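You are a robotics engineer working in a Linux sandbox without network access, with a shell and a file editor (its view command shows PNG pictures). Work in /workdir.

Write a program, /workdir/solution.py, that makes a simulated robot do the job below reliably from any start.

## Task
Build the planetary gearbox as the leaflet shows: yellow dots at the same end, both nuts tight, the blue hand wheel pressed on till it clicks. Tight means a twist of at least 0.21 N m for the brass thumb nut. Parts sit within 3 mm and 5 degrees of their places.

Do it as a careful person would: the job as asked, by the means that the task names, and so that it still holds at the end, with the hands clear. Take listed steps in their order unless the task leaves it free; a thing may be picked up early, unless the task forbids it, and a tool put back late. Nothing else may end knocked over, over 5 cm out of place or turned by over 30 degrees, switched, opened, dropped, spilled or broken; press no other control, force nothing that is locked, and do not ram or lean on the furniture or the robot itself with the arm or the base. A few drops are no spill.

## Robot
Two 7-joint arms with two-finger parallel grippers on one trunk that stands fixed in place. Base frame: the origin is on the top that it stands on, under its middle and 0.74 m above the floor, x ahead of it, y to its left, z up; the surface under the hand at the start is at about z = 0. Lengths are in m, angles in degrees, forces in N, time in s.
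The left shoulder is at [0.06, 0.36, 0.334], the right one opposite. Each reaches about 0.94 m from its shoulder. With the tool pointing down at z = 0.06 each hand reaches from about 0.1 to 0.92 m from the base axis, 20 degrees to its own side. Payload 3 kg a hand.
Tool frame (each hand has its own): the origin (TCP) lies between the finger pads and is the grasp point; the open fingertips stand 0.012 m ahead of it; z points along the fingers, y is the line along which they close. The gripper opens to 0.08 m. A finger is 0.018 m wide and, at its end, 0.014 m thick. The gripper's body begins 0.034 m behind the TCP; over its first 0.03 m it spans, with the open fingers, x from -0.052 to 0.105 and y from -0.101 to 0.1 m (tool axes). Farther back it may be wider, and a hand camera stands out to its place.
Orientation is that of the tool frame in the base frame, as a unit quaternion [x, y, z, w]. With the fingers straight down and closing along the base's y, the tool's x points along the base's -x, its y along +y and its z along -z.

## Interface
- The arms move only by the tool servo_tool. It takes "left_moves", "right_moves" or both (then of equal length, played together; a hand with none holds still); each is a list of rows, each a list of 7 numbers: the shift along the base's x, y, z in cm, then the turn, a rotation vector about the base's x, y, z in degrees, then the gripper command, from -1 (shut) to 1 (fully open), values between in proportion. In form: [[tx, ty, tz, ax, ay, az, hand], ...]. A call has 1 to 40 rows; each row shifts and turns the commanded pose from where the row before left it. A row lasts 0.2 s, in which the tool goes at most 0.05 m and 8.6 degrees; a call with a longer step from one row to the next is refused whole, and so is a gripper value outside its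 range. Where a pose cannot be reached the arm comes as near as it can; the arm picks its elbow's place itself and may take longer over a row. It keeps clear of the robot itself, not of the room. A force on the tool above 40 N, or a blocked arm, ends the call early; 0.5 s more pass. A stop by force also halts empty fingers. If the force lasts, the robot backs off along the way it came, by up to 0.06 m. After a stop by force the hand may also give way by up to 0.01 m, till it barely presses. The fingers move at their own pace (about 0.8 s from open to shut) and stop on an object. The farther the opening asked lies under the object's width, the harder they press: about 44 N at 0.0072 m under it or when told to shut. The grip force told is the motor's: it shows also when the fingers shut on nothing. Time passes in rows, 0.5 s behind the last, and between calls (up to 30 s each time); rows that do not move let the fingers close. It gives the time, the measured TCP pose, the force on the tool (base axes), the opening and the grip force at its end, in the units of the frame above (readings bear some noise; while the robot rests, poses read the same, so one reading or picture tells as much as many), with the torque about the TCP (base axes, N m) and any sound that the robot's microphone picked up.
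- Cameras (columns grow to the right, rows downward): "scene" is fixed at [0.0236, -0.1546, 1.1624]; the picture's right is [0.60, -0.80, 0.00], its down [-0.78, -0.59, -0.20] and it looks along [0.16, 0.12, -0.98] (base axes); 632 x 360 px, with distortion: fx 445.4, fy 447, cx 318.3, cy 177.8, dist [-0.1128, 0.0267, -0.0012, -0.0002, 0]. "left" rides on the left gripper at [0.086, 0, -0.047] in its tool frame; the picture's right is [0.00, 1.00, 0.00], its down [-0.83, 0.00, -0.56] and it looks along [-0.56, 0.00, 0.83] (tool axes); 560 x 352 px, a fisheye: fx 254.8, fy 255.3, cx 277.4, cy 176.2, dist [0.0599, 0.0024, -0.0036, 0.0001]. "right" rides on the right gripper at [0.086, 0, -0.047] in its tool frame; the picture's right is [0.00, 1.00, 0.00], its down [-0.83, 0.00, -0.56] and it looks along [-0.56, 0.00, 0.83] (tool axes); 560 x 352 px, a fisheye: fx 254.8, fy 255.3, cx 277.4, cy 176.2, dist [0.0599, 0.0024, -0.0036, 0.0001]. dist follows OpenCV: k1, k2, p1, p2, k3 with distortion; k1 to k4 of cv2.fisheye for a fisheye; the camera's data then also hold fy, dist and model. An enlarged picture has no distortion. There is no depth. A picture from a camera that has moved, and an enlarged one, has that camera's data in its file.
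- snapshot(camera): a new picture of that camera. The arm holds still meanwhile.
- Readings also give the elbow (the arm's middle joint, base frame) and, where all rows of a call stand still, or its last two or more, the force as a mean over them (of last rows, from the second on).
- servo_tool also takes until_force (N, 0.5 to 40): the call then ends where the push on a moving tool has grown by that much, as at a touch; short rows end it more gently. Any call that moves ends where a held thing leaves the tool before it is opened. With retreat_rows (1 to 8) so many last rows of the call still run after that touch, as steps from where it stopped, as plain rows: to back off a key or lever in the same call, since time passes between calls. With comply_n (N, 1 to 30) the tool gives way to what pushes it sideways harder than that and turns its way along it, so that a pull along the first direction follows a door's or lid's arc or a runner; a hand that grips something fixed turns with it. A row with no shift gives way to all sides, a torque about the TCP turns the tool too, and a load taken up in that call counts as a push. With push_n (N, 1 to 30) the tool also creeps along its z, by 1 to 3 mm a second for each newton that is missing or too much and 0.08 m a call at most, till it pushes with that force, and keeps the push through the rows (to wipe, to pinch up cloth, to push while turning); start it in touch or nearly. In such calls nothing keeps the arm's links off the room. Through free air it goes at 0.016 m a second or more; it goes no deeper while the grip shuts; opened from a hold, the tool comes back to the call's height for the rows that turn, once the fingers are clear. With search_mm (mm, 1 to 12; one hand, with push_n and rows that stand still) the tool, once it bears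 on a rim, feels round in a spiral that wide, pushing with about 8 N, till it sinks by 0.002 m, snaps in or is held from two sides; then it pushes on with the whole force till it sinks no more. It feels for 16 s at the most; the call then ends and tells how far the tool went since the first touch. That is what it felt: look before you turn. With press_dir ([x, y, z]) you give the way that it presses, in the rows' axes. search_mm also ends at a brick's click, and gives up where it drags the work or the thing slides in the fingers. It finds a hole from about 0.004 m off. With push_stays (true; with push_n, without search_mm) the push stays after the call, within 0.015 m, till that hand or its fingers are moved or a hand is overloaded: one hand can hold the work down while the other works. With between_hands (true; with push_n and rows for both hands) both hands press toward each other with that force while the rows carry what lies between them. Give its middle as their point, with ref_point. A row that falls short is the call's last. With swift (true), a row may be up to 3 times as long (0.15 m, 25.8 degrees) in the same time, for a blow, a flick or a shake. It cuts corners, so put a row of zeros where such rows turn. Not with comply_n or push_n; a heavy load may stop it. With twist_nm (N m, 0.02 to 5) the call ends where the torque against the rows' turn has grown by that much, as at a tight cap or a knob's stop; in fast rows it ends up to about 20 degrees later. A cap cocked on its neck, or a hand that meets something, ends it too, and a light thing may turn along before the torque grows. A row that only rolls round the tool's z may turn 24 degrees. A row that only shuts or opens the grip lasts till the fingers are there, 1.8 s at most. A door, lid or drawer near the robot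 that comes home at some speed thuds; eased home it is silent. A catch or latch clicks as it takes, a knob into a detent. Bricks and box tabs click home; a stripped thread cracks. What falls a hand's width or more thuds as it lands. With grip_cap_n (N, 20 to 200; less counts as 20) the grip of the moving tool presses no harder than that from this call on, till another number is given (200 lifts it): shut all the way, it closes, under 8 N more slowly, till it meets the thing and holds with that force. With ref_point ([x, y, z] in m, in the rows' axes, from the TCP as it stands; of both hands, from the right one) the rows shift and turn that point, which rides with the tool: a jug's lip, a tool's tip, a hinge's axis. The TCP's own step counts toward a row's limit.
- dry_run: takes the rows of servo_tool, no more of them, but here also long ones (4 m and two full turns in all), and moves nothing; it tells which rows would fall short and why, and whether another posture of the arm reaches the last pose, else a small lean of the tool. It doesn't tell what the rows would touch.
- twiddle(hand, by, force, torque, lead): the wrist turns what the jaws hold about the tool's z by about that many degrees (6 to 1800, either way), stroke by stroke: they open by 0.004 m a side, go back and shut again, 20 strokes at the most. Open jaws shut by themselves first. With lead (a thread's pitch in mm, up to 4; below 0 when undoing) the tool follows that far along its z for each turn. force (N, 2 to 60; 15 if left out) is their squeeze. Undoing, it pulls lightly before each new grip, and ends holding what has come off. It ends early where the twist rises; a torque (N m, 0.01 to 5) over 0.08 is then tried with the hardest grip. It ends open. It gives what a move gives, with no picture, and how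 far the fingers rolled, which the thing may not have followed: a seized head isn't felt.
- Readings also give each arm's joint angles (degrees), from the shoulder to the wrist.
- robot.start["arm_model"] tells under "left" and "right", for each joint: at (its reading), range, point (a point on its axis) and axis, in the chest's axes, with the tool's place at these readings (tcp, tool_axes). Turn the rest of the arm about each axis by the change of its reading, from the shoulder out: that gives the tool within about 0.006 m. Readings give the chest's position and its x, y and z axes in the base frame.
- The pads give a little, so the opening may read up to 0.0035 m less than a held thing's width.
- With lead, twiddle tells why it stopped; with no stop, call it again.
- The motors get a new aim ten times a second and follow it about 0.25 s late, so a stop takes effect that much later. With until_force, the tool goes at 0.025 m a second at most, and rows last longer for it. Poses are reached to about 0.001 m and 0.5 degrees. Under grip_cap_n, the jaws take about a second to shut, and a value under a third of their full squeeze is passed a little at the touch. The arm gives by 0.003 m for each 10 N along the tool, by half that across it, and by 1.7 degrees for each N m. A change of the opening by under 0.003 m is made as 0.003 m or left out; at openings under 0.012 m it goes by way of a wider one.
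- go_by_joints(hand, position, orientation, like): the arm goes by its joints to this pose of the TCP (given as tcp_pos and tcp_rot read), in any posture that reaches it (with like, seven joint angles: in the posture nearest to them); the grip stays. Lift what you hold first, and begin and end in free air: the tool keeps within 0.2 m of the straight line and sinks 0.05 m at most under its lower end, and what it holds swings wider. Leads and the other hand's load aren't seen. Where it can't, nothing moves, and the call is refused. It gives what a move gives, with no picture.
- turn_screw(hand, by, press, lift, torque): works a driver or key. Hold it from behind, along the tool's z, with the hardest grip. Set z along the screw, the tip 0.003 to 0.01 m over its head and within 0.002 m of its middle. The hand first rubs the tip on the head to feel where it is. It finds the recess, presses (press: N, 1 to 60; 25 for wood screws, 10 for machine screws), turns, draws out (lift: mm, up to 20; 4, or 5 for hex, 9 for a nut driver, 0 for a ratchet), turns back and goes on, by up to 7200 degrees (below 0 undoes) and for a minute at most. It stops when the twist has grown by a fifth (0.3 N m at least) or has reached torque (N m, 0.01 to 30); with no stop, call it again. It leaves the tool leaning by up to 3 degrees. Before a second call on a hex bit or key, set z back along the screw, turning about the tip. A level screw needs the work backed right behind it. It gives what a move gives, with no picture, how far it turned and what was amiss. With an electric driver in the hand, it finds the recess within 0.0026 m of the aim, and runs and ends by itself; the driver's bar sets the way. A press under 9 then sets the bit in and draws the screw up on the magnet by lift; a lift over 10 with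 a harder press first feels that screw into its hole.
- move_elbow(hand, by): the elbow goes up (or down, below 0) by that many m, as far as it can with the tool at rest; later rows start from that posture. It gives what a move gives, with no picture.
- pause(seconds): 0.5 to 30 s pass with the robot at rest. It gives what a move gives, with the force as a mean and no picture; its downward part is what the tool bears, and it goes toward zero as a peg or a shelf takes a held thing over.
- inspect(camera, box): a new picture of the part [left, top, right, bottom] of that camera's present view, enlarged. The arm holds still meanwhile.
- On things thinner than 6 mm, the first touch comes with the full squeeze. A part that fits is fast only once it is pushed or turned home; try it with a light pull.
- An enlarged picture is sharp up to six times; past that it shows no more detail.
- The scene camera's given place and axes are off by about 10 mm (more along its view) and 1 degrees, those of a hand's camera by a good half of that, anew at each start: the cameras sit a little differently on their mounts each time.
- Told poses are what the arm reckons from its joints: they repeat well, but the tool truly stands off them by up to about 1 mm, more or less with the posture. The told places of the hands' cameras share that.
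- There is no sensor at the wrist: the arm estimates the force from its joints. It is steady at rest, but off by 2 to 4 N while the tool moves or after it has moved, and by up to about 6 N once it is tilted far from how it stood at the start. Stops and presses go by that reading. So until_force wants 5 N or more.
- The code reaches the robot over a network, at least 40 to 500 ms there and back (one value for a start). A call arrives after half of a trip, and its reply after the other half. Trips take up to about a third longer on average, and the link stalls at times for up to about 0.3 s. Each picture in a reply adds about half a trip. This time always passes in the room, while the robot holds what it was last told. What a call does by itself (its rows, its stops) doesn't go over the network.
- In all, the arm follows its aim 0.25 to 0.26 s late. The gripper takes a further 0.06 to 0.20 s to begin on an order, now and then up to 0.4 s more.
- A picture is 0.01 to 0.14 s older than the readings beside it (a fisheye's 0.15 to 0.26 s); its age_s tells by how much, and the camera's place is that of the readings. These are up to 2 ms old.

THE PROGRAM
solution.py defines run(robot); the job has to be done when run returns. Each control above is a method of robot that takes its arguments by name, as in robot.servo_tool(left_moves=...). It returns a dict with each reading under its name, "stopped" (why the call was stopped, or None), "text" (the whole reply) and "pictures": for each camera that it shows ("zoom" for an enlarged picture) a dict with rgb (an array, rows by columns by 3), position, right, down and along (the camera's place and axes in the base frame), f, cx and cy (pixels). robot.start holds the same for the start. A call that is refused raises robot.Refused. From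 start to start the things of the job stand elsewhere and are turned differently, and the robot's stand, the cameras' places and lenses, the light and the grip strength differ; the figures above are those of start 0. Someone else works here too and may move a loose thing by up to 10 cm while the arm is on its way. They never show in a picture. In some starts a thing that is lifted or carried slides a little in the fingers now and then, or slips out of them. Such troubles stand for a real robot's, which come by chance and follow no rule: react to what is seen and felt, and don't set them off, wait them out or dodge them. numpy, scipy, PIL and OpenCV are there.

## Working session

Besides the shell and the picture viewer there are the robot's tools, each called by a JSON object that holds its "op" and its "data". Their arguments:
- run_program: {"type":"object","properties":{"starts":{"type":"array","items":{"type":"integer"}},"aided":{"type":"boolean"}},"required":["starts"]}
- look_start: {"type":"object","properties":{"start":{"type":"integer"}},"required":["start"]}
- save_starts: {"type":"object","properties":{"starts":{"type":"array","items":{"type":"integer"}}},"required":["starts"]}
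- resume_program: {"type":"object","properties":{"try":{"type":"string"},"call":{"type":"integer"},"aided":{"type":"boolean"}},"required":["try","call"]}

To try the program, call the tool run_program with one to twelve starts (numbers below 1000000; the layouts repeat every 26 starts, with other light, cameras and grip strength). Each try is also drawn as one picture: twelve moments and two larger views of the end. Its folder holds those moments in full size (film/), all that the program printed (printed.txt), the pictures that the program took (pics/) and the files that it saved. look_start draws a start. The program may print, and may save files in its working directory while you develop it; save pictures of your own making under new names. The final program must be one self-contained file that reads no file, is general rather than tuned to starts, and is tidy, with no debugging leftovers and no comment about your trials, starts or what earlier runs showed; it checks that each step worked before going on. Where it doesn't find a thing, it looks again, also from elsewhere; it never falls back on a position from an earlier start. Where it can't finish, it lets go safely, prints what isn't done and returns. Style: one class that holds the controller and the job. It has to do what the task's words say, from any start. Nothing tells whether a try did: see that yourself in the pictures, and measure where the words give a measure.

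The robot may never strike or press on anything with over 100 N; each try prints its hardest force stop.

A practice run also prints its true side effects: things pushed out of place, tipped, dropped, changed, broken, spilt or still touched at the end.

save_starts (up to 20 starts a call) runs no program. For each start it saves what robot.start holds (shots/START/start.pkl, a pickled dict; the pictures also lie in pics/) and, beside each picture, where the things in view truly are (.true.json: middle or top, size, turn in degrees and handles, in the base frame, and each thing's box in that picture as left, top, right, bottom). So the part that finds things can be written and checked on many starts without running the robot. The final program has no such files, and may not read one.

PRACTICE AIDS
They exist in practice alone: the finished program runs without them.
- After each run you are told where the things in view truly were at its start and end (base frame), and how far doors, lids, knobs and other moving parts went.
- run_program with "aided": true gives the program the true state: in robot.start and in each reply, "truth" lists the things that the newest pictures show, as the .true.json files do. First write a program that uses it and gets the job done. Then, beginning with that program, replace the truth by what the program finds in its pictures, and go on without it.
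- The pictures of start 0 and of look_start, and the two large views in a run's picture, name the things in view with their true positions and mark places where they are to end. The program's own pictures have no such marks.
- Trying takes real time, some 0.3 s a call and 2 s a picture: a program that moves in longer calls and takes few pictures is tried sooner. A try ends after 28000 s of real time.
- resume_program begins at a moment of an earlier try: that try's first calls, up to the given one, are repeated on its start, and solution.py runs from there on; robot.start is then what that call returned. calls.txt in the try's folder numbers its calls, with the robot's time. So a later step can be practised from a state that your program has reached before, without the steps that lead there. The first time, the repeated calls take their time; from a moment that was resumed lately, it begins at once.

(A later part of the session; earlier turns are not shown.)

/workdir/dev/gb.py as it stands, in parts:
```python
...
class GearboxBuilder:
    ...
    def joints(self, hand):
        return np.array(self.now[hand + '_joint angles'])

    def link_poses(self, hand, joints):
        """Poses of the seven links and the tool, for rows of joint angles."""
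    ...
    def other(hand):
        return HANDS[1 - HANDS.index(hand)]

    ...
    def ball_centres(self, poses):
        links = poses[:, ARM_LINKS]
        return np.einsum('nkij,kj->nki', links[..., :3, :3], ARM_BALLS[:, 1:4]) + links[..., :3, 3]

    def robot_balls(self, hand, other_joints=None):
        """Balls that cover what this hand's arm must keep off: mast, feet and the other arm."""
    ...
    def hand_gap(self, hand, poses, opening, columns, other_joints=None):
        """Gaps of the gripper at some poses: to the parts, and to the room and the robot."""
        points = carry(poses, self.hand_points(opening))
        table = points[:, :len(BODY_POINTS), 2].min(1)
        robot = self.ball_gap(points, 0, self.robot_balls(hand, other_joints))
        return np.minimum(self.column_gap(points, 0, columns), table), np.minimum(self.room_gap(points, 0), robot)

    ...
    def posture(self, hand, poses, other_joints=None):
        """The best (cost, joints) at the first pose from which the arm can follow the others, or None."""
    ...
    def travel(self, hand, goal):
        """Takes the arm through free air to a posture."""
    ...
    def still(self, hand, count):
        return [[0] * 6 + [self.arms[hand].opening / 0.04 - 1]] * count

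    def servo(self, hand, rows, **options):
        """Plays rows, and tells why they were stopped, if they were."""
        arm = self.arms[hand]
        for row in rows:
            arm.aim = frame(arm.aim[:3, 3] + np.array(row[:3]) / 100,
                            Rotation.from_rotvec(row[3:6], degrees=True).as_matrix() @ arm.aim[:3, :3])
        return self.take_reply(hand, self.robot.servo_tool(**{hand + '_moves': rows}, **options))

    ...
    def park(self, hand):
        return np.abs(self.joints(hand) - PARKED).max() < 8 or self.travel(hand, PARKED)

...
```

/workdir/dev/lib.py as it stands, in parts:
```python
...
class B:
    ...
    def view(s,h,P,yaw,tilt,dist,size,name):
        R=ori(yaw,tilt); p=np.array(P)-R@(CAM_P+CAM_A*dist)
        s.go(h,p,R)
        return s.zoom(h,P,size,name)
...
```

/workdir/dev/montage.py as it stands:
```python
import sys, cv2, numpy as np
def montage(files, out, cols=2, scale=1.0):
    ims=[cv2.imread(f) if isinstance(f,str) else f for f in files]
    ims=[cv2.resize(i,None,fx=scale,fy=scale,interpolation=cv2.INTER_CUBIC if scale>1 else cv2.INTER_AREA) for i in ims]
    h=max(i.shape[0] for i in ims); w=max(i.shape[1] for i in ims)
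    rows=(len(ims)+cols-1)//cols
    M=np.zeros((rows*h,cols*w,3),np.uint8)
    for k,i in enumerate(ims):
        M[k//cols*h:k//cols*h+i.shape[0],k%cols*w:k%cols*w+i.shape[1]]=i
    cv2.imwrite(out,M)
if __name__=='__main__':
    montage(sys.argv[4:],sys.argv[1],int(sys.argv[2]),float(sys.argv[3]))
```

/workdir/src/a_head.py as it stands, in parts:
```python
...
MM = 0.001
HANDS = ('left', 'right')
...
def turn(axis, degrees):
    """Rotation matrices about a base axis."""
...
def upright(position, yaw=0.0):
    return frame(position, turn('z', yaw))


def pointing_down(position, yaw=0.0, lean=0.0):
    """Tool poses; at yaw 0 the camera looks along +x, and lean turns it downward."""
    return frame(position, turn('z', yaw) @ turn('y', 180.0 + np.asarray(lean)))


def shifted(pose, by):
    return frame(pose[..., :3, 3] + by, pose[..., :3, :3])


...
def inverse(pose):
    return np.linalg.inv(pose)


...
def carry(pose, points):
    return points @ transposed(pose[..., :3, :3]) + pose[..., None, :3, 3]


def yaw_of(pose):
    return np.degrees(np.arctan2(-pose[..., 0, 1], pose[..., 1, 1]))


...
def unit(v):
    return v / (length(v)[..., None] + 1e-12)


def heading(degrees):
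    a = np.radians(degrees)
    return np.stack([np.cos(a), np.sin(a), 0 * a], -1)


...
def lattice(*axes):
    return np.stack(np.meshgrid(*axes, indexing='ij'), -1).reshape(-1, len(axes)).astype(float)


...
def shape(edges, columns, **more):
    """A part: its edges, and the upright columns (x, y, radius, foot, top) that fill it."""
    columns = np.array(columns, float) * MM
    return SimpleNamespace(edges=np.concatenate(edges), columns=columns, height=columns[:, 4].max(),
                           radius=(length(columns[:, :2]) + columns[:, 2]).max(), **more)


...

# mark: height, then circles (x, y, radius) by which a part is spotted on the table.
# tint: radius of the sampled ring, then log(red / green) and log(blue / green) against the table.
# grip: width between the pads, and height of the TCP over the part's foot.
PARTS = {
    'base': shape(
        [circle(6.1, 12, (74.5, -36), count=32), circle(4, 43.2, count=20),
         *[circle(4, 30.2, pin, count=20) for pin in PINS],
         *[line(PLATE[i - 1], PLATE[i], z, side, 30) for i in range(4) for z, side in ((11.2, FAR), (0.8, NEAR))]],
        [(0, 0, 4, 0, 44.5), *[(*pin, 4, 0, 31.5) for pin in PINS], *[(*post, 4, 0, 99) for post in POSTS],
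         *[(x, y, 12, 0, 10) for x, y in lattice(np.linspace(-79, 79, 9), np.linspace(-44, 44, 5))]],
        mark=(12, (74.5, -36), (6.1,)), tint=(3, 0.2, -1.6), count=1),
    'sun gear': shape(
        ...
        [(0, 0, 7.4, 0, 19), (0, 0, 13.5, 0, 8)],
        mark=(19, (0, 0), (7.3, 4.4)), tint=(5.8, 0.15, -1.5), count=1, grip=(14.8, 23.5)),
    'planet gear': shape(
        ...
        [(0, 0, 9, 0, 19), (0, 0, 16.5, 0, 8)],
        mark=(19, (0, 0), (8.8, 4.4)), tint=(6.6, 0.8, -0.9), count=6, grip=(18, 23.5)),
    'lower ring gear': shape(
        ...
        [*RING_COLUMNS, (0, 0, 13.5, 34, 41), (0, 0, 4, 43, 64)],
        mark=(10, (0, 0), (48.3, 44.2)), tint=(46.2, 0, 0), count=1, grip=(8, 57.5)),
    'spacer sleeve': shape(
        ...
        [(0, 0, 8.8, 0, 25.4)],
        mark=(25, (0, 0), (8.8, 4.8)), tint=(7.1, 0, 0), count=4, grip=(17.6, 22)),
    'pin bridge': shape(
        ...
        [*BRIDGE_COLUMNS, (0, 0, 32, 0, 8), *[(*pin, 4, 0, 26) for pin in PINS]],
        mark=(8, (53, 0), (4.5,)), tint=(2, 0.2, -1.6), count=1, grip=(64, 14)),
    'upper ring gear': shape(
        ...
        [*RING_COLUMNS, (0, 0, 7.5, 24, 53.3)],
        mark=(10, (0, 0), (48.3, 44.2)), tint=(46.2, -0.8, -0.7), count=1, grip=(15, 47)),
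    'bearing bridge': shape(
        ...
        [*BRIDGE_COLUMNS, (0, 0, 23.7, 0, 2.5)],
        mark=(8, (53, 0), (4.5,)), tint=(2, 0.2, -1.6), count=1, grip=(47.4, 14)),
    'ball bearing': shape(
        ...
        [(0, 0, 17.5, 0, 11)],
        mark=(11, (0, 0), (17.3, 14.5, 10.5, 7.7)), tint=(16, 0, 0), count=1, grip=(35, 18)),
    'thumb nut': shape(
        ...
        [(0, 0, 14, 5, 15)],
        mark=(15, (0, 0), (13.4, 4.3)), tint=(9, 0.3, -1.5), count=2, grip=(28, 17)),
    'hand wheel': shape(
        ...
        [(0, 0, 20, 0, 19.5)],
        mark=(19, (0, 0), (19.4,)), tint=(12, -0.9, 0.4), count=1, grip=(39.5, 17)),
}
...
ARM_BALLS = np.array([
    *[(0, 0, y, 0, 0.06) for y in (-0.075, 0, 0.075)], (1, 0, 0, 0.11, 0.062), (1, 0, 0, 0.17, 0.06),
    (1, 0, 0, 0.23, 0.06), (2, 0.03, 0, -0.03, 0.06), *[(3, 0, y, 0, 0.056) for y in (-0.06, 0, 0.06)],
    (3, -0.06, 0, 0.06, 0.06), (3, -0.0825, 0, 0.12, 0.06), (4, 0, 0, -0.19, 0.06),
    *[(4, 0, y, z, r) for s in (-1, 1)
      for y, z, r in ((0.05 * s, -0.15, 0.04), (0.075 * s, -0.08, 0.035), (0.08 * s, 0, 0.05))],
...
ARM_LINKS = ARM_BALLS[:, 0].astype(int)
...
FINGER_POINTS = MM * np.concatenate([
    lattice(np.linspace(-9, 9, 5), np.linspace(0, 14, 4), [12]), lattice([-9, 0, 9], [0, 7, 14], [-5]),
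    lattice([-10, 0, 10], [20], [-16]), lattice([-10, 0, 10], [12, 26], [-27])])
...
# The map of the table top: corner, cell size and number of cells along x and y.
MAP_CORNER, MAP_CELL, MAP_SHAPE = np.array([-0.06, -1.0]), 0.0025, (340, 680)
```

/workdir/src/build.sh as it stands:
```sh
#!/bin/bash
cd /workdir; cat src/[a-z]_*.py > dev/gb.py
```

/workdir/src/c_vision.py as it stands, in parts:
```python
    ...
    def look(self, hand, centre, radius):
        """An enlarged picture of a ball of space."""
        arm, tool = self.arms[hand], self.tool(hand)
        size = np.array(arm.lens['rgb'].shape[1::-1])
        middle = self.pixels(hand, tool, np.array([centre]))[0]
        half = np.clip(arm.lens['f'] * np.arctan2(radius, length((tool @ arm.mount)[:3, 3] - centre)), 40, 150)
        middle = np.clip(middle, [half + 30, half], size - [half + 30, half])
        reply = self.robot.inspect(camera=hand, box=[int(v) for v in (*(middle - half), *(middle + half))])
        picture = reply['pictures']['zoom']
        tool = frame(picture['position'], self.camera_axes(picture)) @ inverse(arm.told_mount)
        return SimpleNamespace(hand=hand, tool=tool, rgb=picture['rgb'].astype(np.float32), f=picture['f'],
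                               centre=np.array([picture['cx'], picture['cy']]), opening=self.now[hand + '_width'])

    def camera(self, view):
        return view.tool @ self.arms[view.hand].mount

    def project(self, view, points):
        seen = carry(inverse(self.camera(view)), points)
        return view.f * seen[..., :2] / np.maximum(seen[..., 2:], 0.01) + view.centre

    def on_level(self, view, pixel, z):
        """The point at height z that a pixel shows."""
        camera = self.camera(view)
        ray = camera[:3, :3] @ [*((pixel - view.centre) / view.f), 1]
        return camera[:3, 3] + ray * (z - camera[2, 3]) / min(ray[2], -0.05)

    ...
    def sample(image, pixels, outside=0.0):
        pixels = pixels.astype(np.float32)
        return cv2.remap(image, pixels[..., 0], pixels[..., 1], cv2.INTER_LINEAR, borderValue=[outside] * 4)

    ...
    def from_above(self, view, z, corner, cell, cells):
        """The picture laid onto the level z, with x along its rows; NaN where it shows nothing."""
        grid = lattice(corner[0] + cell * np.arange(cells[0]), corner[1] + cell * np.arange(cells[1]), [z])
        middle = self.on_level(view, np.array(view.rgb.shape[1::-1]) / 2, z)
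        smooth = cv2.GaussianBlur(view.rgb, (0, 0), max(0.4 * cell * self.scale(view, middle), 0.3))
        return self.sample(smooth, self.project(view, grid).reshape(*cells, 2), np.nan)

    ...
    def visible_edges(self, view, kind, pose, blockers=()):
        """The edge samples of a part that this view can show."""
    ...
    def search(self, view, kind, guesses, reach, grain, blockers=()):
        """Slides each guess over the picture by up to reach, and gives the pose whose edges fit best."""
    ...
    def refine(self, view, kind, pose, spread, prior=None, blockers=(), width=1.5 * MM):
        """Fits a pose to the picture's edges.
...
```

View /workdir/dev/m.png

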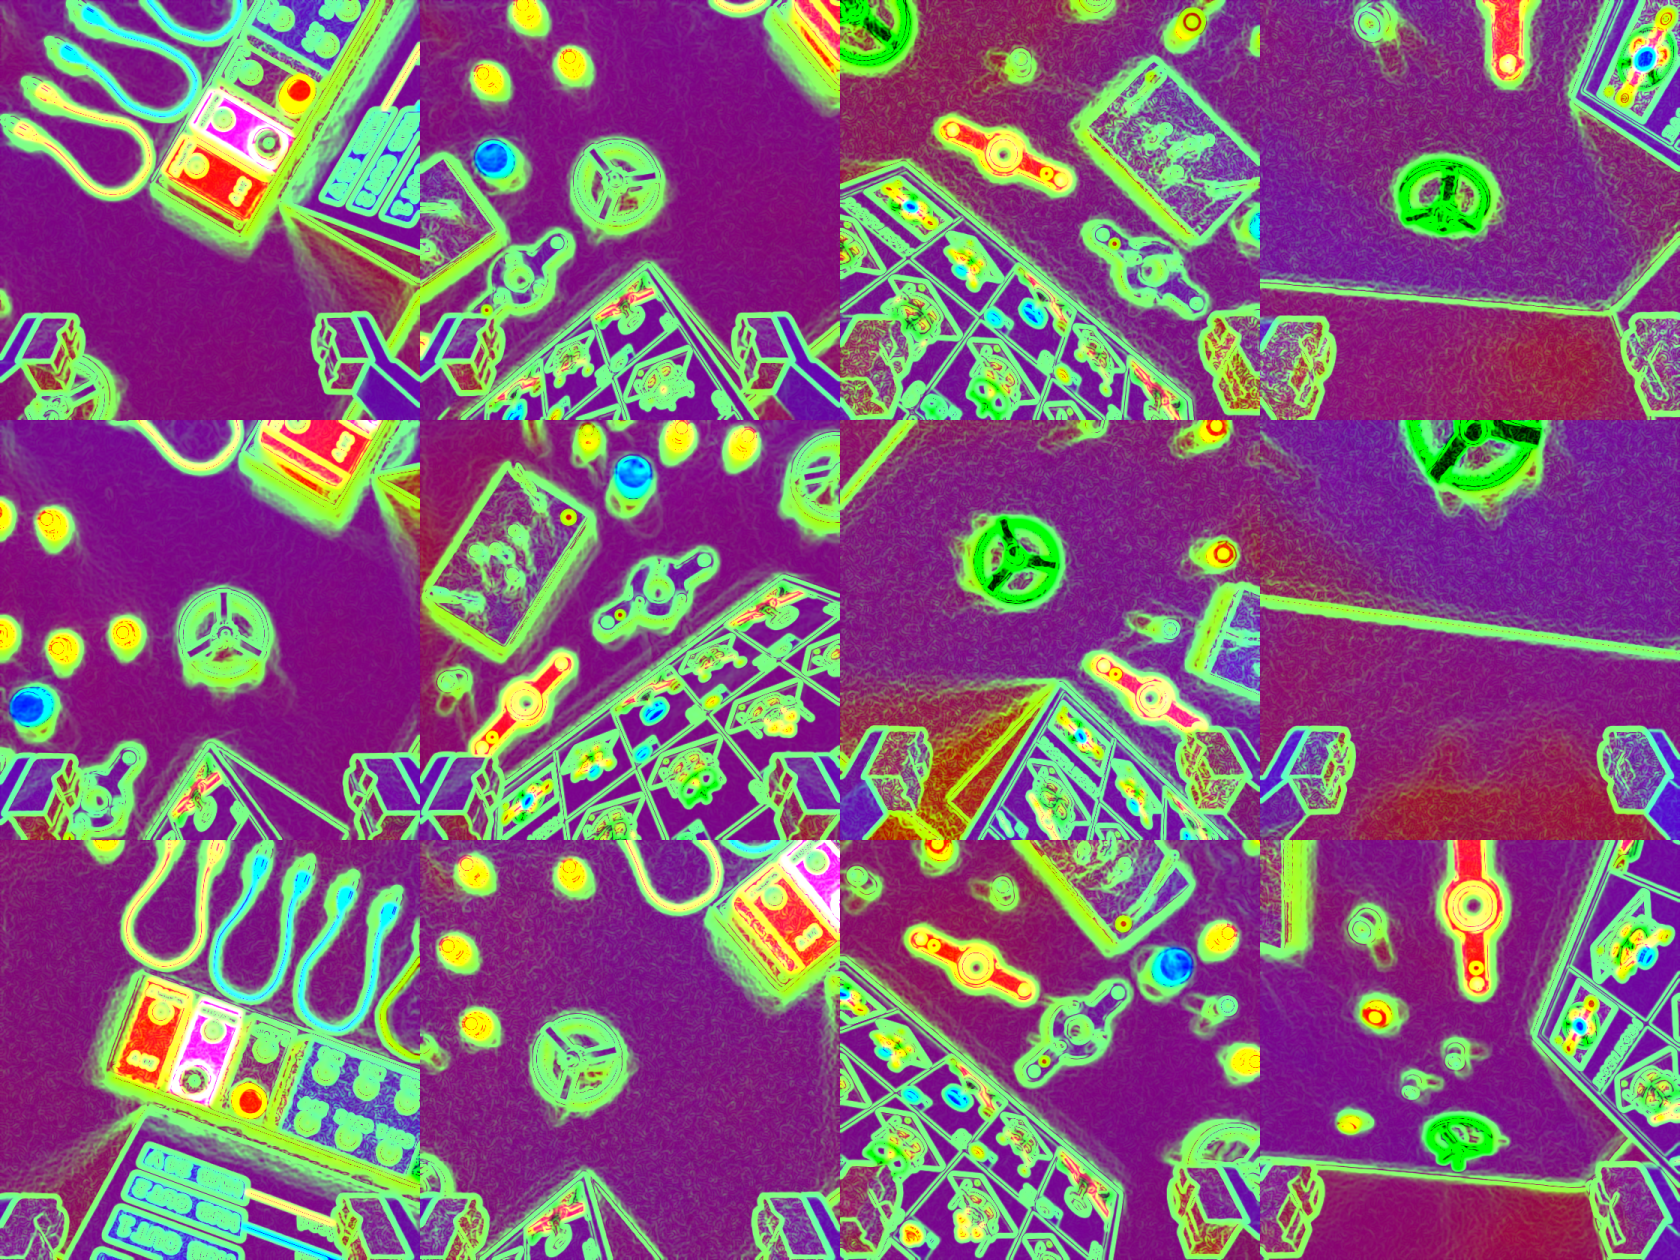

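```bash
cd /workdir; cat > src/d_survey.py <<'E'
    # ------------------------------------------------------------ finding things

    def robot_in(self, view):
        """The pixels of a view that the robot itself may cover."""
        covered = np.zeros(view.rgb.shape[:2], np.uint8)
        own = np.c_[self.ball_centres(self.link_poses(view.hand, view.joints[view.hand]))[0], ARM_BALLS[:, 4]]
        balls = np.r_[self.robot_balls(view.hand, view.joints[self.other(view.hand)]), own[ARM_LINKS < 4]]
        shell = unit(lattice(*[(-1, -0.4, 0.4, 1)] * 3))
        fingers = np.r_[FINGER_POINTS + [0.004, 0, 0.004], FINGER_POINTS - [0.004, 0.004, 0], FINGER_POINTS + [0, 0.012, 0.004]]
        clouds = [ball[:3] + (ball[3] + 0.006) * shell for ball in balls]
        clouds += [carry(view.tool, (fingers + [0, view.opening / 2, 0]) * [1, side, 1]) for side in (-1, 1)]
        for cloud in clouds:
            cloud = cloud[carry(inverse(self.camera(view)), cloud)[:, 2] > 0.03]
            if len(cloud):
                cv2.fillConvexPoly(covered, cv2.convexHull(self.project(view, cloud).astype(np.int32)), 1)
        return covered > 0

    def table_in(self, view):
        """The pixels of a view that show bare table: plain ground that joins the middle of the bench."""
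        grey = np.log(cv2.GaussianBlur(view.rgb, (0, 0), 1.6).mean(2) + 10)
        slope = np.hypot(cv2.Sobel(grey, -1, 1, 0), cv2.Sobel(grey, -1, 0, 1)) / 8
        plain = (slope < 0.007 + 2.5 * np.percentile(slope, 25)) & ~self.robot_in(view)
        labels = ndimage.label(ndimage.binary_opening(plain, iterations=2))[0]
        trusted = MAP_POINTS[self.bare & (MAP_POINTS[..., 0] < 0.46) | MAP_MIDDLE]
        u, v = np.clip(self.project(view, trusted).round().astype(int) + 1, 0, np.array(labels.shape[::-1]) + 1).T
        hits = np.pad(labels, 1)[v, u]
        shades = ndimage.mean(grey, labels, np.arange(labels.max() + 1))
        usual = np.median(shades[hits[hits > 0]]) if hits.any() else 0.0
        table = (np.bincount(hits, minlength=len(shades)) > 250) & (np.abs(shades - usual) < 0.45)
        table[0] = False
        return table[labels]

    def spot(self, view, table):
        """Everything in a view that looks like a part, with a score each."""
        if table.sum() < 5000:
            return []
        eye, level, cell = self.camera(view)[:3, 3], 0.018, MM * 0.9
        rows, columns = np.nonzero(table)
        reach = np.array([self.on_level(view, np.array(pixel), level)[:2] for pixel in zip(columns[::200], rows[::200])])
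        corner = np.maximum(reach.min(0) - 0.04, eye[:2] - 0.55)
        cells = ((np.minimum(reach.max(0) + 0.04, eye[:2] + 0.55) - corner) / cell).astype(int)
        slopes = self.slopes(self.from_above(view, level, corner, cell, cells), 0.9)
        white = np.median(view.rgb[table], 0)
        found = []
        for kind, part in PARTS.items():
            z, offset, radii = part.mark
            gain = (eye[2] - level) / (eye[2] - z * MM)
            radii = np.array(radii) * MM * gain / cell
            u, v = np.meshgrid(*[np.arange(-int(radii.max()) - 2, int(radii.max()) + 3)] * 2)
            rings = np.clip(1 - np.abs(np.hypot(u, v) - radii[:, None, None]), 0, 1)
            rings = (rings / rings.sum((1, 2), keepdims=True)).mean(0) / (u * u + v * v + 1e-9)
            scores = (cv2.filter2D(slopes[..., 0], -1, rings * (u * u - v * v))
                      + cv2.filter2D(slopes[..., 1], -1, rings * 2 * u * v))
            for peak in np.argwhere((scores > 0.4) & (scores == cv2.dilate(scores, np.ones((15, 15))))):
                mark = eye + (np.r_[corner + peak * cell, level] - eye) / gain
                if self.tint_misfit(view, kind, mark, white) < 1:
                    found.append(self.check(view, table, kind, mark))
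        return [part for part in found if part.score > 0]

    def tint(self, view, centre, radius, white):
        """Redness, blueness and brightness of a level ring, against the table's colour."""
        ring = self.project(view, centre + radius * MM * heading(np.arange(0, 360, 15)))
        red, green, blue = (np.median(self.sample(view.rgb, ring[None])[0], 0) + 2) / (white + 2)
        total = red + green + blue
        return np.array([(red - green) / total, (blue - green) / total, np.log(total / 3)])

    def tint_misfit(self, view, kind, mark, white):
        """Under one where the colours round a mark are those of its part."""
        return max(np.max(np.abs(self.tint(view, mark, radius, white) - TINTS[name][0]) / TINTS[name][1])
                   for radius, name in PARTS[kind].tints)

    def check(self, view, table, kind, mark):
        """Fits a part to its mark, and scores it by its edges and by the bare table round it."""
        part = PARTS[kind]
        offset = np.array([*part.mark[1], part.mark[0]]) * MM
        yaws = np.arange(0, 360, 3.0) if offset[0] else np.zeros(1)
        pose = self.search(view, kind, upright(mark - turn('z', yaws) @ offset, yaws), 2 * MM, 1.2 * MM)
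        fit = self.refine(view, kind, pose, (0.01, 0.01, 0.01 if self.loose_heights(view) else 0.0003, 0.1, 0.1, 5 if offset[0] else 0.01), width=2.5 * MM)
        around = [self.project(view, carry(fit.pose, (part.radius + margin) * heading(np.arange(0, 360, 10))))
                  for margin in (0.01, 0.02, 0.03)]
        bare = self.sample(table.astype(np.float32), np.array(around)).max(0).mean()
        whole = len(self.visible_edges(view, kind, fit.pose)) / len(part.edges)
        score = fit.support * min(1, whole / 0.6) * (bare > 0.4) * (fit.support > 0.45)
        centre = self.on_level(view, self.project(view, carry(fit.pose, offset[None] * [0, 0, 1]))[0], offset[2])
        return SimpleNamespace(kind=kind, pose=upright(centre * [1, 1, 0], yaw_of(fit.pose)), score=score, bare=bare, whole=whole)

    def loose_heights(self, view):
        return not self.arms[view.hand].calibrated
E
python3 - <<'E'
import re
s=open('/workdir/src/a_head.py').read()
rep={"tint=(3, 0.2, -1.6)":"tints=((3, 'yellow'), (11, 'black'))","tint=(5.8, 0.15, -1.5)":"tints=((5.9, 'yellow'),)","tint=(6.6, 0.8, -0.9)":"tints=((6.6, 'orange'),)",
"tint=(46.2, 0, 0)":"tints=((46.2, 'white'),)","tint=(7.1, 0, 0)":"tints=((7.1, 'steel'),)","tint=(46.2, -0.8, -0.7)":"tints=((46.2, 'green'),)","tint=(16, 0, 0)":"tints=((16, 'steel'),)",
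"tint=(9, 0.3, -1.5)":"tints=((9, 'brass'),)","tint=(12, -0.9, 0.4)":"tints=((12, 'blue'),)"}
for a,b in rep.items():
    assert a in s; s=s.replace(a,b)
s=s.replace("tint=(2, 0.2, -1.6), count=1, grip=(64","tints=((2, 'yellow'), (7.5, 'grey')), count=1, grip=(64").replace("tint=(2, 0.2, -1.6), count=1, grip=(47.4","tints=((2, 'yellow'), (7.5, 'red')), count=1, grip=(47.4")
s=s.replace("# tint: radius of the sampled ring, then log(red / green) and log(blue / green) against the table.","# tints: radii of rings round the mark, and their colours.")
s=s.replace("# mark: height,","""# Redness, blueness and brightness against the table: the usual values, and how far they may stray.
TINTS = {
    'yellow': ((0.1, -0.35, 0), (0.2, 0.2, 1.2)),
    'brass': ((0.1, -0.35, 0), (0.2, 0.2, 1.8)),
    'orange': ((0.45, -0.15, 0), (0.25, 0.15, 1.2)),
    'red': ((0.65, 0, -0.5), (0.25, 0.15, 1.2)),
    'green': ((-0.4, -0.4, -0.5), (0.25, 0.25, 1.2)),
    'blue': ((-0.25, 0.2, 0), (0.2, 0.15, 1.2)),
    'white': ((0, 0, 0.2), (0.08, 0.1, 0.7)),
    'grey': ((0, 0.03, -0.4), (0.1, 0.12, 0.7)),
    'steel': ((0, 0, 0), (0.1, 0.15, 1.8)),
    'black': ((0, 0, -1.5), (0.15, 0.25, 1.0)),
}

# mark: height,""")
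s=s.replace("0.0025, (340, 680)\n","""0.0025, (340, 680)
MAP_POINTS = lattice(*[MAP_CORNER[i] + MAP_CELL * np.arange(MAP_SHAPE[i]) for i in (0, 1)], [0]).reshape(*MAP_SHAPE, 3)
MAP_MIDDLE = (np.abs(MAP_POINTS[..., :2] - [0.27, -0.08]) < [0.17, 0.36]).all(-1)
""")
open('/workdir/src/a_head.py','w').write(s)
s=open('/workdir/src/c_vision.py').read()
s=s.replace("opening=self.now[hand + '_width'])","opening=self.now[hand + '_width'],\n                               joints={side: self.joints(side) for side in HANDS})")
open('/workdir/src/c_vision.py','w').write(s)
E
bash src/build.sh
cat > solution.py <<'E'
import sys,time,pickle; sys.path.insert(0,'/workdir/dev')
from gb import *
class T(GearboxBuilder):
    def viewpoint(self, hand, point, distance):
        yaw, lean = lattice(np.arange(-180, 180, 20), (34, 20, 6, -8)).T
        poses = pointing_down([0, 0, 0], yaw, lean)
        poses = shifted(poses, point - carry(poses @ self.arms[hand].mount, np.array([[0, 0, distance]]))[:, 0])
        room = np.minimum(*self.hand_gap(hand, poses, 0.08, self.columns()))
        options = []
        for i in np.argsort((34 - lean) / 30 + np.abs(yaw) / 200):
            if room[i] > 0.03:
                found = self.posture(hand, [poses[i]])
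                if found: options.append((found[0] + (34 - lean[i]) / 60, i, found[1]))
            if len(options) > 15: break
        options.sort(key=lambda o:o[0])
        for c,i,q in options[:4]:
            t=time.time(); ok=self.travel(hand,q)
            if ok: return True
def run(robot):
    b=T(robot); views=[]
    b.park('right'),b.park('left')
    for hand,pts in(('left',((.17,.3),(.44,.3),(.44,.03),(.17,.03))),('right',((.17,-.24),(.44,-.24),(.44,-.5),(.14,-.52),(.44,-.74)))):
        for x,y in pts:
            P=np.array([x,y,0])
            if y>b.wall_y-0.03 and (b.viewpoint(hand,P,.38) or b.viewpoint(hand,P,.28)):
                b.servo(hand,b.still(hand,1)); v=b.look(hand,P,.23)
                t=b.table_in(v)
                b.bare|=b.sample(t.astype(np.float32),b.project(v,MAP_POINTS))>.5
                ys=MAP_POINTS[0,b.bare[60:200].sum(0)>15,1]
                b.wall_y=min(b.wall_y,ys.min()+0.005)
                v.rgb=v.rgb.astype(np.uint8); views.append(v)
            else: print('skip',x,y)
        b.park(hand)
    print(b.wall_y)
    pickle.dump((robot.start,views),open('survey.pkl','wb'))
E
```

```text
(no output)
```

{"op": "run_program", "data": {"starts": [0,29,34,35,39,43,44]}}

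```text
start 0: the program ran to its end; ended at 40 s after 32 calls; force stops 0; side effects: none; picture: runs/012_start0/film.png
truly, at the start (base frame, m): gearbox base middle [0.322, -0.176, 0.049], turned -95.0 degrees; sun gear middle [0.148, -0.177, 0.01], turned -163.0 degrees; planet gear middle [0.146, -0.106, 0.01], turned 93.0 degrees; planet gear middle [0.082, 0.112, 0.01], turned 41.0 degrees; planet gear middle [0.113, 0.231, 0.01], turned -78.0 degrees; planet gear middle [0.236, 0.016, 0.01], turned 73.0 degrees; planet gear middle [0.205, 0.101, 0.01], turned -20.0 degrees; planet gear middle [0.285, 0.104, 0.01], turned -113.0 degrees; lower ring gear middle [0.429, 0.053, 0.032], turned -1.0 degrees; upper ring gear middle [0.434, -0.533, 0.027], turned 29.0 degrees; pin bridge middle [0.443, -0.113, 0.013], turned -86.0 degrees; bearing bridge middle [0.447, -0.318, 0.004], turned 105.0 degrees; spacer sleeve middle [0.182, -0.552, 0.013], turned -77.0 degrees; spacer sleeve middle [0.361, -0.369, 0.013], turned 50.0 degrees; spacer sleeve middle [0.203, -0.507, 0.013], turned -124.0 degrees; spacer sleeve middle [0.147, -0.253, 0.013], turned -114.0 degrees
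truly, at the end (base frame, m): gearbox base middle [0.322, -0.176, 0.049], turned -95.0 degrees; sun gear middle [0.148, -0.177, 0.01], turned -163.0 degrees; planet gear middle [0.146, -0.106, 0.01], turned 93.0 degrees; planet gear middle [0.082, 0.112, 0.01], turned 41.0 degrees; planet gear middle [0.113, 0.231, 0.01], turned -78.0 degrees; planet gear middle [0.236, 0.016, 0.01], turned 73.0 degrees; planet gear middle [0.205, 0.101, 0.01], turned -20.0 degrees; planet gear middle [0.285, 0.104, 0.01], turned -113.0 degrees; lower ring gear middle [0.429, 0.053, 0.032], turned -1.0 degrees; upper ring gear middle [0.434, -0.533, 0.027], turned 29.0 degrees; pin bridge middle [0.443, -0.113, 0.013], turned -86.0 degrees; bearing bridge middle [0.447, -0.318, 0.004], turned 105.0 degrees; spacer sleeve middle [0.361, -0.369, 0.013], turned 50.0 degrees; spacer sleeve middle [0.203, -0.507, 0.013], turned -124.0 degrees; spacer sleeve middle [0.147, -0.253, 0.013], turned -114.0 degrees; ball bearing middle [0.245, -0.358, 0.006], turned -93.0 degrees
-0.7425

start 29: the program ran to its end; ended at 43 s after 28 calls; force stops 0; side effects: none; picture: runs/012_start29/film.png
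truly, at the start (base frame, m): gearbox base middle [0.114, -0.16, 0.049], turned -100.0 degrees; sun gear middle [0.178, 0.083, 0.01], turned -27.0 degrees; planet gear middle [0.282, 0.182, 0.01], turned 104.0 degrees; planet gear middle [0.08, 0.108, 0.01], turned 31.0 degrees; planet gear middle [0.349, 0.356, 0.01], turned -1.0 degrees; planet gear middle [0.341, 0.06, 0.01], turned 40.0 degrees; planet gear middle [0.251, 0.126, 0.01], turned -163.0 degrees; planet gear middle [0.198, 0.285, 0.01], turned 178.0 degrees; lower ring gear middle [0.444, 0.214, 0.032], turned -179.0 degrees; upper ring gear middle [0.551, -0.392, 0.027], turned -139.0 degrees; pin bridge middle [0.441, -0.07, 0.013], turned -101.0 degrees; bearing bridge middle [0.318, -0.087, 0.004], turned 89.0 degrees; spacer sleeve middle [0.251, -0.204, 0.013], turned 11.0 degrees; spacer sleeve middle [0.193, -0.354, 0.013], turned -81.0 degrees; spacer sleeve middle [0.233, -0.032, 0.013], turned 76.0 degrees; spacer sleeve middle [0.349, -0.332, 0.013], turned -151.0 degrees
truly, at the end (base frame, m): gearbox base middle [0.114, -0.16, 0.049], turned -100.0 degrees; sun gear middle [0.178, 0.083, 0.01], turned -27.0 degrees; planet gear middle [0.282, 0.182, 0.01], turned 104.0 degrees; planet gear middle [0.08, 0.108, 0.01], turned 31.0 degrees; planet gear middle [0.349, 0.356, 0.01], turned -1.0 degrees; planet gear middle [0.341, 0.06, 0.01], turned 40.0 degrees; planet gear middle [0.251, 0.126, 0.01], turned -163.0 degrees; planet gear middle [0.198, 0.285, 0.01], turned 178.0 degrees; lower ring gear middle [0.444, 0.214, 0.032], turned -179.0 degrees; upper ring gear middle [0.551, -0.392, 0.027], turned -139.0 degrees; pin bridge middle [0.441, -0.07, 0.013], turned -101.0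 degrees; bearing bridge middle [0.318, -0.087, 0.004], turned 89.0 degrees; spacer sleeve middle [0.251, -0.204, 0.013], turned 11.0 degrees; spacer sleeve middle [0.193, -0.354, 0.013], turned -81.0 degrees; spacer sleeve middle [0.233, -0.032, 0.013], turned 76.0 degrees; spacer sleeve middle [0.349, -0.332, 0.013], turned -151.0 degrees
skip 0.44 -0.74
-0.6275000000000001

start 34: the program ran to its end; ended at 40 s after 31 calls; force stops 0; side effects: none; picture: runs/012_start34/film.png
truly, at the start (base frame, m): gearbox base middle [0.317, -0.301, 0.049], turned -86.0 degrees; sun gear middle [0.163, -0.177, 0.01], turned 70.0 degrees; planet gear middle [0.102, -0.172, 0.01], turned 120.0 degrees; planet gear middle [0.069, -0.115, 0.01], turned 169.0 degrees; planet gear middle [0.183, -0.04, 0.01], turned -20.0 degrees; planet gear middle [0.331, -0.066, 0.01], turned -94.0 degrees; planet gear middle [0.315, 0.012, 0.01], turned -1.0 degrees; planet gear middle [0.196, 0.098, 0.01], turned -28.0 degrees; lower ring gear middle [0.42, 0.011, 0.032], turned -5.0 degrees; upper ring gear middle [0.441, -0.582, 0.027], turned 112.0 degrees; pin bridge middle [0.443, -0.222, 0.013], turned -88.0 degrees; bearing bridge middle [0.44, -0.415, 0.004], turned -78.0 degrees; spacer sleeve middle [0.282, -0.135, 0.013], turned 9.0 degrees; spacer sleeve middle [0.178, -0.328, 0.013], turned -95.0 degrees; spacer sleeve middle [0.259, -0.584, 0.013], turned 136.0 degrees; ball bearing middle [0.634, -0.488, 0.006], turned -104.0 degrees
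truly, at the end (base frame, m): gearbox base middle [0.317, -0.301, 0.049], turned -86.0 degrees; sun gear middle [0.163, -0.177, 0.01], turned 70.0 degrees; planet gear middle [0.102, -0.172, 0.01], turned 120.0 degrees; planet gear middle [0.069, -0.115, 0.01], turned 169.0 degrees; planet gear middle [0.183, -0.04, 0.01], turned -20.0 degrees; planet gear middle [0.331, -0.066, 0.01], turned -94.0 degrees; planet gear middle [0.315, 0.012, 0.01], turned -1.0 degrees; planet gear middle [0.196, 0.098, 0.01], turned -28.0 degrees; lower ring gear middle [0.42, 0.011, 0.032], turned -5.0 degrees; upper ring gear middle [0.441, -0.582, 0.027], turned 112.0 degrees; pin bridge middle [0.443, -0.222, 0.013], turned -88.0 degrees; bearing bridge middle [0.44, -0.415, 0.004], turned -78.0 degrees; spacer sleeve middle [0.282, -0.135, 0.013], turned 9.0 degrees; spacer sleeve middle [0.178, -0.328, 0.013], turned -95.0 degrees; spacer sleeve middle [0.259, -0.584, 0.013], turned 136.0 degrees; ball bearing middle [0.634, -0.488, 0.006], turned -104.0 degrees
-0.8225

start 35: the program ran to its end; ended at 38 s after 25 calls; force stops 0; side effects: none; picture: runs/012_start35/film.png
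truly, at the start (base frame, m): gearbox base middle [0.205, 0.038, 0.049], turned -168.0 degrees; sun gear middle [0.117, 0.147, 0.01], turned 61.0 degrees; planet gear middle [0.224, 0.223, 0.01], turned 125.0 degrees; planet gear middle [0.158, 0.257, 0.01], turned 138.0 degrees; planet gear middle [0.262, 0.423, 0.01], turned 9.0 degrees; planet gear middle [0.45, 0.225, 0.01], turned 167.0 degrees; planet gear middle [0.313, 0.249, 0.01], turned -141.0 degrees; planet gear middle [0.356, 0.37, 0.01], turned -53.0 degrees; lower ring gear middle [0.471, 0.37, 0.032], turned 53.0 degrees; upper ring gear middle [0.512, -0.299, 0.027], turned 5.0 degrees; pin bridge middle [0.435, 0.09, 0.013], turned -89.0 degrees; bearing bridge middle [0.406, -0.095, 0.004], turned 88.0 degrees; spacer sleeve middle [0.274, -0.099, 0.013], turned -130.0 degrees; spacer sleeve middle [0.227, -0.154, 0.013], turned -110.0 degrees; spacer sleeve middle [0.208, -0.086, 0.013], turned -73.0 degrees; spacer sleeve middle [0.321, -0.066, 0.013], turned -81.0 degrees
truly, at the end (base frame, m): gearbox base middle [0.205, 0.038, 0.049], turned -168.0 degrees; sun gear middle [0.117, 0.147, 0.01], turned 61.0 degrees; planet gear middle [0.224, 0.223, 0.01], turned 125.0 degrees; planet gear middle [0.158, 0.257, 0.01], turned 138.0 degrees; planet gear middle [0.262, 0.423, 0.01], turned 9.0 degrees; planet gear middle [0.45, 0.225, 0.01], turned 167.0 degrees; planet gear middle [0.313, 0.249, 0.01], turned -141.0 degrees; planet gear middle [0.356, 0.37, 0.01], turned -53.0 degrees; lower ring gear middle [0.471, 0.37, 0.032], turned 53.0 degrees; upper ring gear middle [0.512, -0.299, 0.027], turned 5.0 degrees; pin bridge middle [0.435, 0.09, 0.013], turned -89.0 degrees; bearing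 bridge middle [0.406, -0.095, 0.004], turned 88.0 degrees; spacer sleeve middle [0.274, -0.099, 0.013], turned -130.0 degrees; spacer sleeve middle [0.227, -0.154, 0.013], turned -110.0 degrees; spacer sleeve middle [0.208, -0.086, 0.013], turned -73.0 degrees; spacer sleeve middle [0.321, -0.066, 0.013], turned -81.0 degrees
skip 0.14 -0.52
skip 0.44 -0.74
-0.5325

start 39: the program ran to its end; ended at 64 s after 36 calls; force stops 9, the hardest at 44 N; side effects: none; picture: runs/012_start39/film.png
truly, at the start (base frame, m): gearbox base middle [0.279, -0.118, 0.049], turned -69.0 degrees; sun gear middle [0.258, 0.1, 0.01], turned 85.0 degrees; planet gear middle [0.298, 0.173, 0.01], turned 53.0 degrees; planet gear middle [0.122, 0.179, 0.01], turned 118.0 degrees; planet gear middle [0.241, 0.305, 0.01], turned -69.0 degrees; planet gear middle [0.368, 0.078, 0.01], turned 110.0 degrees; planet gear middle [0.424, 0.289, 0.01], turned -148.0 degrees; planet gear middle [0.34, 0.244, 0.01], turned -32.0 degrees; lower ring gear middle [0.485, 0.191, 0.032], turned 92.0 degrees; upper ring gear middle [0.414, -0.405, 0.027], turned 45.0 degrees; pin bridge middle [0.466, -0.004, 0.013], turned 80.0 degrees; bearing bridge middle [0.425, -0.203, 0.004], turned -81.0 degrees; spacer sleeve middle [0.494, -0.225, 0.013], turned -65.0 degrees; spacer sleeve middle [0.076, -0.202, 0.013], turned 169.0 degrees; spacer sleeve middle [0.229, -0.316, 0.013], turned 51.0 degrees; spacer sleeve middle [0.284, -0.313, 0.013], turned 66.0 degrees
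truly, at the end (base frame, m): gearbox base middle [0.279, -0.118, 0.049], turned -69.0 degrees; sun gear middle [0.258, 0.1, 0.01], turned 85.0 degrees; planet gear middle [0.298, 0.173, 0.01], turned 53.0 degrees; planet gear middle [0.122, 0.179, 0.01], turned 118.0 degrees; planet gear middle [0.241, 0.305, 0.01], turned -69.0 degrees; planet gear middle [0.368, 0.078, 0.01], turned 110.0 degrees; planet gear middle [0.424, 0.289, 0.01], turned -148.0 degrees; planet gear middle [0.34, 0.244, 0.01], turned -32.0 degrees; lower ring gear middle [0.485, 0.191, 0.032], turned 92.0 degrees; upper ring gear middle [0.414, -0.405, 0.027], turned 45.0 degrees; pin bridge middle [0.466, -0.004, 0.013], turned 80.0 degrees; bearing bridge middle [0.425, -0.203, 0.004], turned -81.0 degrees; spacer sleeve middle [0.494, -0.225, 0.013], turned -65.0 degrees; spacer sleeve middle [0.076, -0.202, 0.013], turned 169.0 degrees; spacer sleeve middle [0.229, -0.316, 0.013], turned 51.0 degrees; spacer sleeve middle [0.284, -0.313, 0.013], turned 66.0 degrees
skip 0.44 -0.74
-0.84

start 43: the program ran to its end; ended at 39 s after 29 calls; force stops 0; side effects: none; picture: runs/012_start43/film.png
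truly, at the start (base frame, m): gearbox base middle [0.274, -0.099, 0.049], turned -97.0 degrees; sun gear middle [0.241, 0.11, 0.01], turned -51.0 degrees; planet gear middle [0.094, -0.005, 0.01], turned 42.0 degrees; planet gear middle [0.114, 0.196, 0.01], turned -77.0 degrees; planet gear middle [0.194, 0.22, 0.01], turned -92.0 degrees; planet gear middle [0.303, 0.122, 0.01], turned 102.0 degrees; planet gear middle [0.289, 0.193, 0.01], turned -131.0 degrees; planet gear middle [0.256, 0.316, 0.01], turned 80.0 degrees; lower ring gear middle [0.431, 0.245, 0.032], turned 149.0 degrees; upper ring gear middle [0.542, -0.43, 0.027], turned -99.0 degrees; pin bridge middle [0.423, 0.031, 0.013], turned -96.0 degrees; bearing bridge middle [0.418, -0.173, 0.004], turned 81.0 degrees; spacer sleeve middle [0.151, -0.037, 0.013], turned 82.0 degrees; spacer sleeve middle [0.255, -0.426, 0.013], turned -31.0 degrees; spacer sleeve middle [0.209, -0.275, 0.013], turned -99.0 degrees; spacer sleeve middle [0.358, -0.314, 0.013], turned 43.0 degrees
truly, at the end (base frame, m): gearbox base middle [0.274, -0.099, 0.049], turned -97.0 degrees; sun gear middle [0.241, 0.11, 0.01], turned -51.0 degrees; planet gear middle [0.094, -0.005, 0.01], turned 42.0 degrees; planet gear middle [0.114, 0.196, 0.01], turned -77.0 degrees; planet gear middle [0.194, 0.22, 0.01], turned -92.0 degrees; planet gear middle [0.303, 0.122, 0.01], turned 102.0 degrees; planet gear middle [0.289, 0.193, 0.01], turned -131.0 degrees; planet gear middle [0.256, 0.316, 0.01], turned 80.0 degrees; lower ring gear middle [0.431, 0.245, 0.032], turned 149.0 degrees; upper ring gear middle [0.542, -0.43, 0.027], turned -99.0 degrees; pin bridge middle [0.423, 0.031, 0.013], turned -96.0 degrees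; bearing bridge middle [0.418, -0.173, 0.004], turned 81.0 degrees; spacer sleeve middle [0.151, -0.037, 0.013], turned 82.0 degrees; spacer sleeve middle [0.255, -0.426, 0.013], turned -31.0 degrees; spacer sleeve middle [0.209, -0.275, 0.013], turned -99.0 degrees; spacer sleeve middle [0.358, -0.314, 0.013], turned 43.0 degrees
skip 0.44 -0.74
-0.635

start 44: the program ran to its end; ended at 47 s after 31 calls; force stops 0; side effects: none; picture: runs/012_start44/film.png
truly, at the start (base frame, m): gearbox base middle [0.244, -0.345, 0.049], turned 80.0 degrees; sun gear middle [0.1, -0.222, 0.01], turned -97.0 degrees; planet gear middle [0.227, -0.182, 0.01], turned -171.0 degrees; planet gear middle [0.175, -0.094, 0.01], turned -131.0 degrees; planet gear middle [0.177, 0.043, 0.01], turned -65.0 degrees; planet gear middle [0.317, -0.067, 0.01], turned -180.0 degrees; planet gear middle [0.234, -0.031, 0.01], turned -112.0 degrees; planet gear middle [0.253, 0.129, 0.01], turned -119.0 degrees; lower ring gear middle [0.422, -0.002, 0.032], turned 123.0 degrees; upper ring gear middle [0.478, -0.709, 0.027], turned -56.0 degrees; pin bridge middle [0.42, -0.24, 0.013], turned -7.0 degrees; bearing bridge middle [0.438, -0.381, 0.004], turned -76.0 degrees; spacer sleeve middle [0.293, -0.132, 0.013], turned -163.0 degrees; spacer sleeve middle [0.402, -0.596, 0.013], turned -120.0 degrees; spacer sleeve middle [0.352, -0.405, 0.013], turned -170.0 degrees; spacer sleeve middle [0.446, -0.535, 0.013], turned -55.0 degrees
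truly, at the end (base frame, m): gearbox base middle [0.244, -0.345, 0.049], turned 80.0 degrees; planet gear middle [0.227, -0.182, 0.01], turned -171.0 degrees; planet gear middle [0.175, -0.094, 0.01], turned -131.0 degrees; planet gear middle [0.177, 0.043, 0.01], turned -65.0 degrees; planet gear middle [0.317, -0.067, 0.01], turned -180.0 degrees; planet gear middle [0.234, -0.031, 0.01], turned -112.0 degrees; planet gear middle [0.253, 0.129, 0.01], turned -119.0 degrees; lower ring gear middle [0.422, -0.002, 0.032], turned 123.0 degrees; upper ring gear middle [0.478, -0.709, 0.027], turned -56.0 degrees; pin bridge middle [0.42, -0.24, 0.013], turned -7.0 degrees; bearing bridge middle [0.438, -0.381, 0.004], turned -76.0 degrees; spacer sleeve middle [0.293, -0.132, 0.013], turned -163.0 degrees; spacer sleeve middle [0.402, -0.596, 0.013], turned -120.0 degrees; spacer sleeve middle [0.352, -0.405, 0.013], turned -170.0 degrees; spacer sleeve middle [0.446, -0.535, 0.013], turned -55.0 degrees; ball bearing middle [0.19, -0.574, 0.006], turned 53.0 degrees
-0.825
```

```bash
cd /workdir; cat runs/012_start39/calls.txt | tail -22| cut -c1-200; python3 dev/montage.py dev/m.png 4 0.6 runs/012_start39/pics/*zoom*.png
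```

```text
15 28.1 s go_by_joints
16 31.0 s go_by_joints
17 32.1 s servo_tool
18 32.5 s inspect
19 35.4 s go_by_joints
20 36.5 s servo_tool
21 36.9 s inspect
22 39.6 s go_by_joints
23 40.7 s servo_tool
24 41.1 s inspect
25 46.2 s go_by_joints
26 47.3 s servo_tool
27 47.8 s inspect
28 50.1 s go_by_joints
29 51.5 s go_by_joints
30 53.4 s go_by_joints
31 55.0 s go_by_joints
32 56.5 s go_by_joints
33 58.5 s go_by_joints
34 60.2 s go_by_joints
35 61.9 s go_by_joints
36 63.5 s go_by_joints
```

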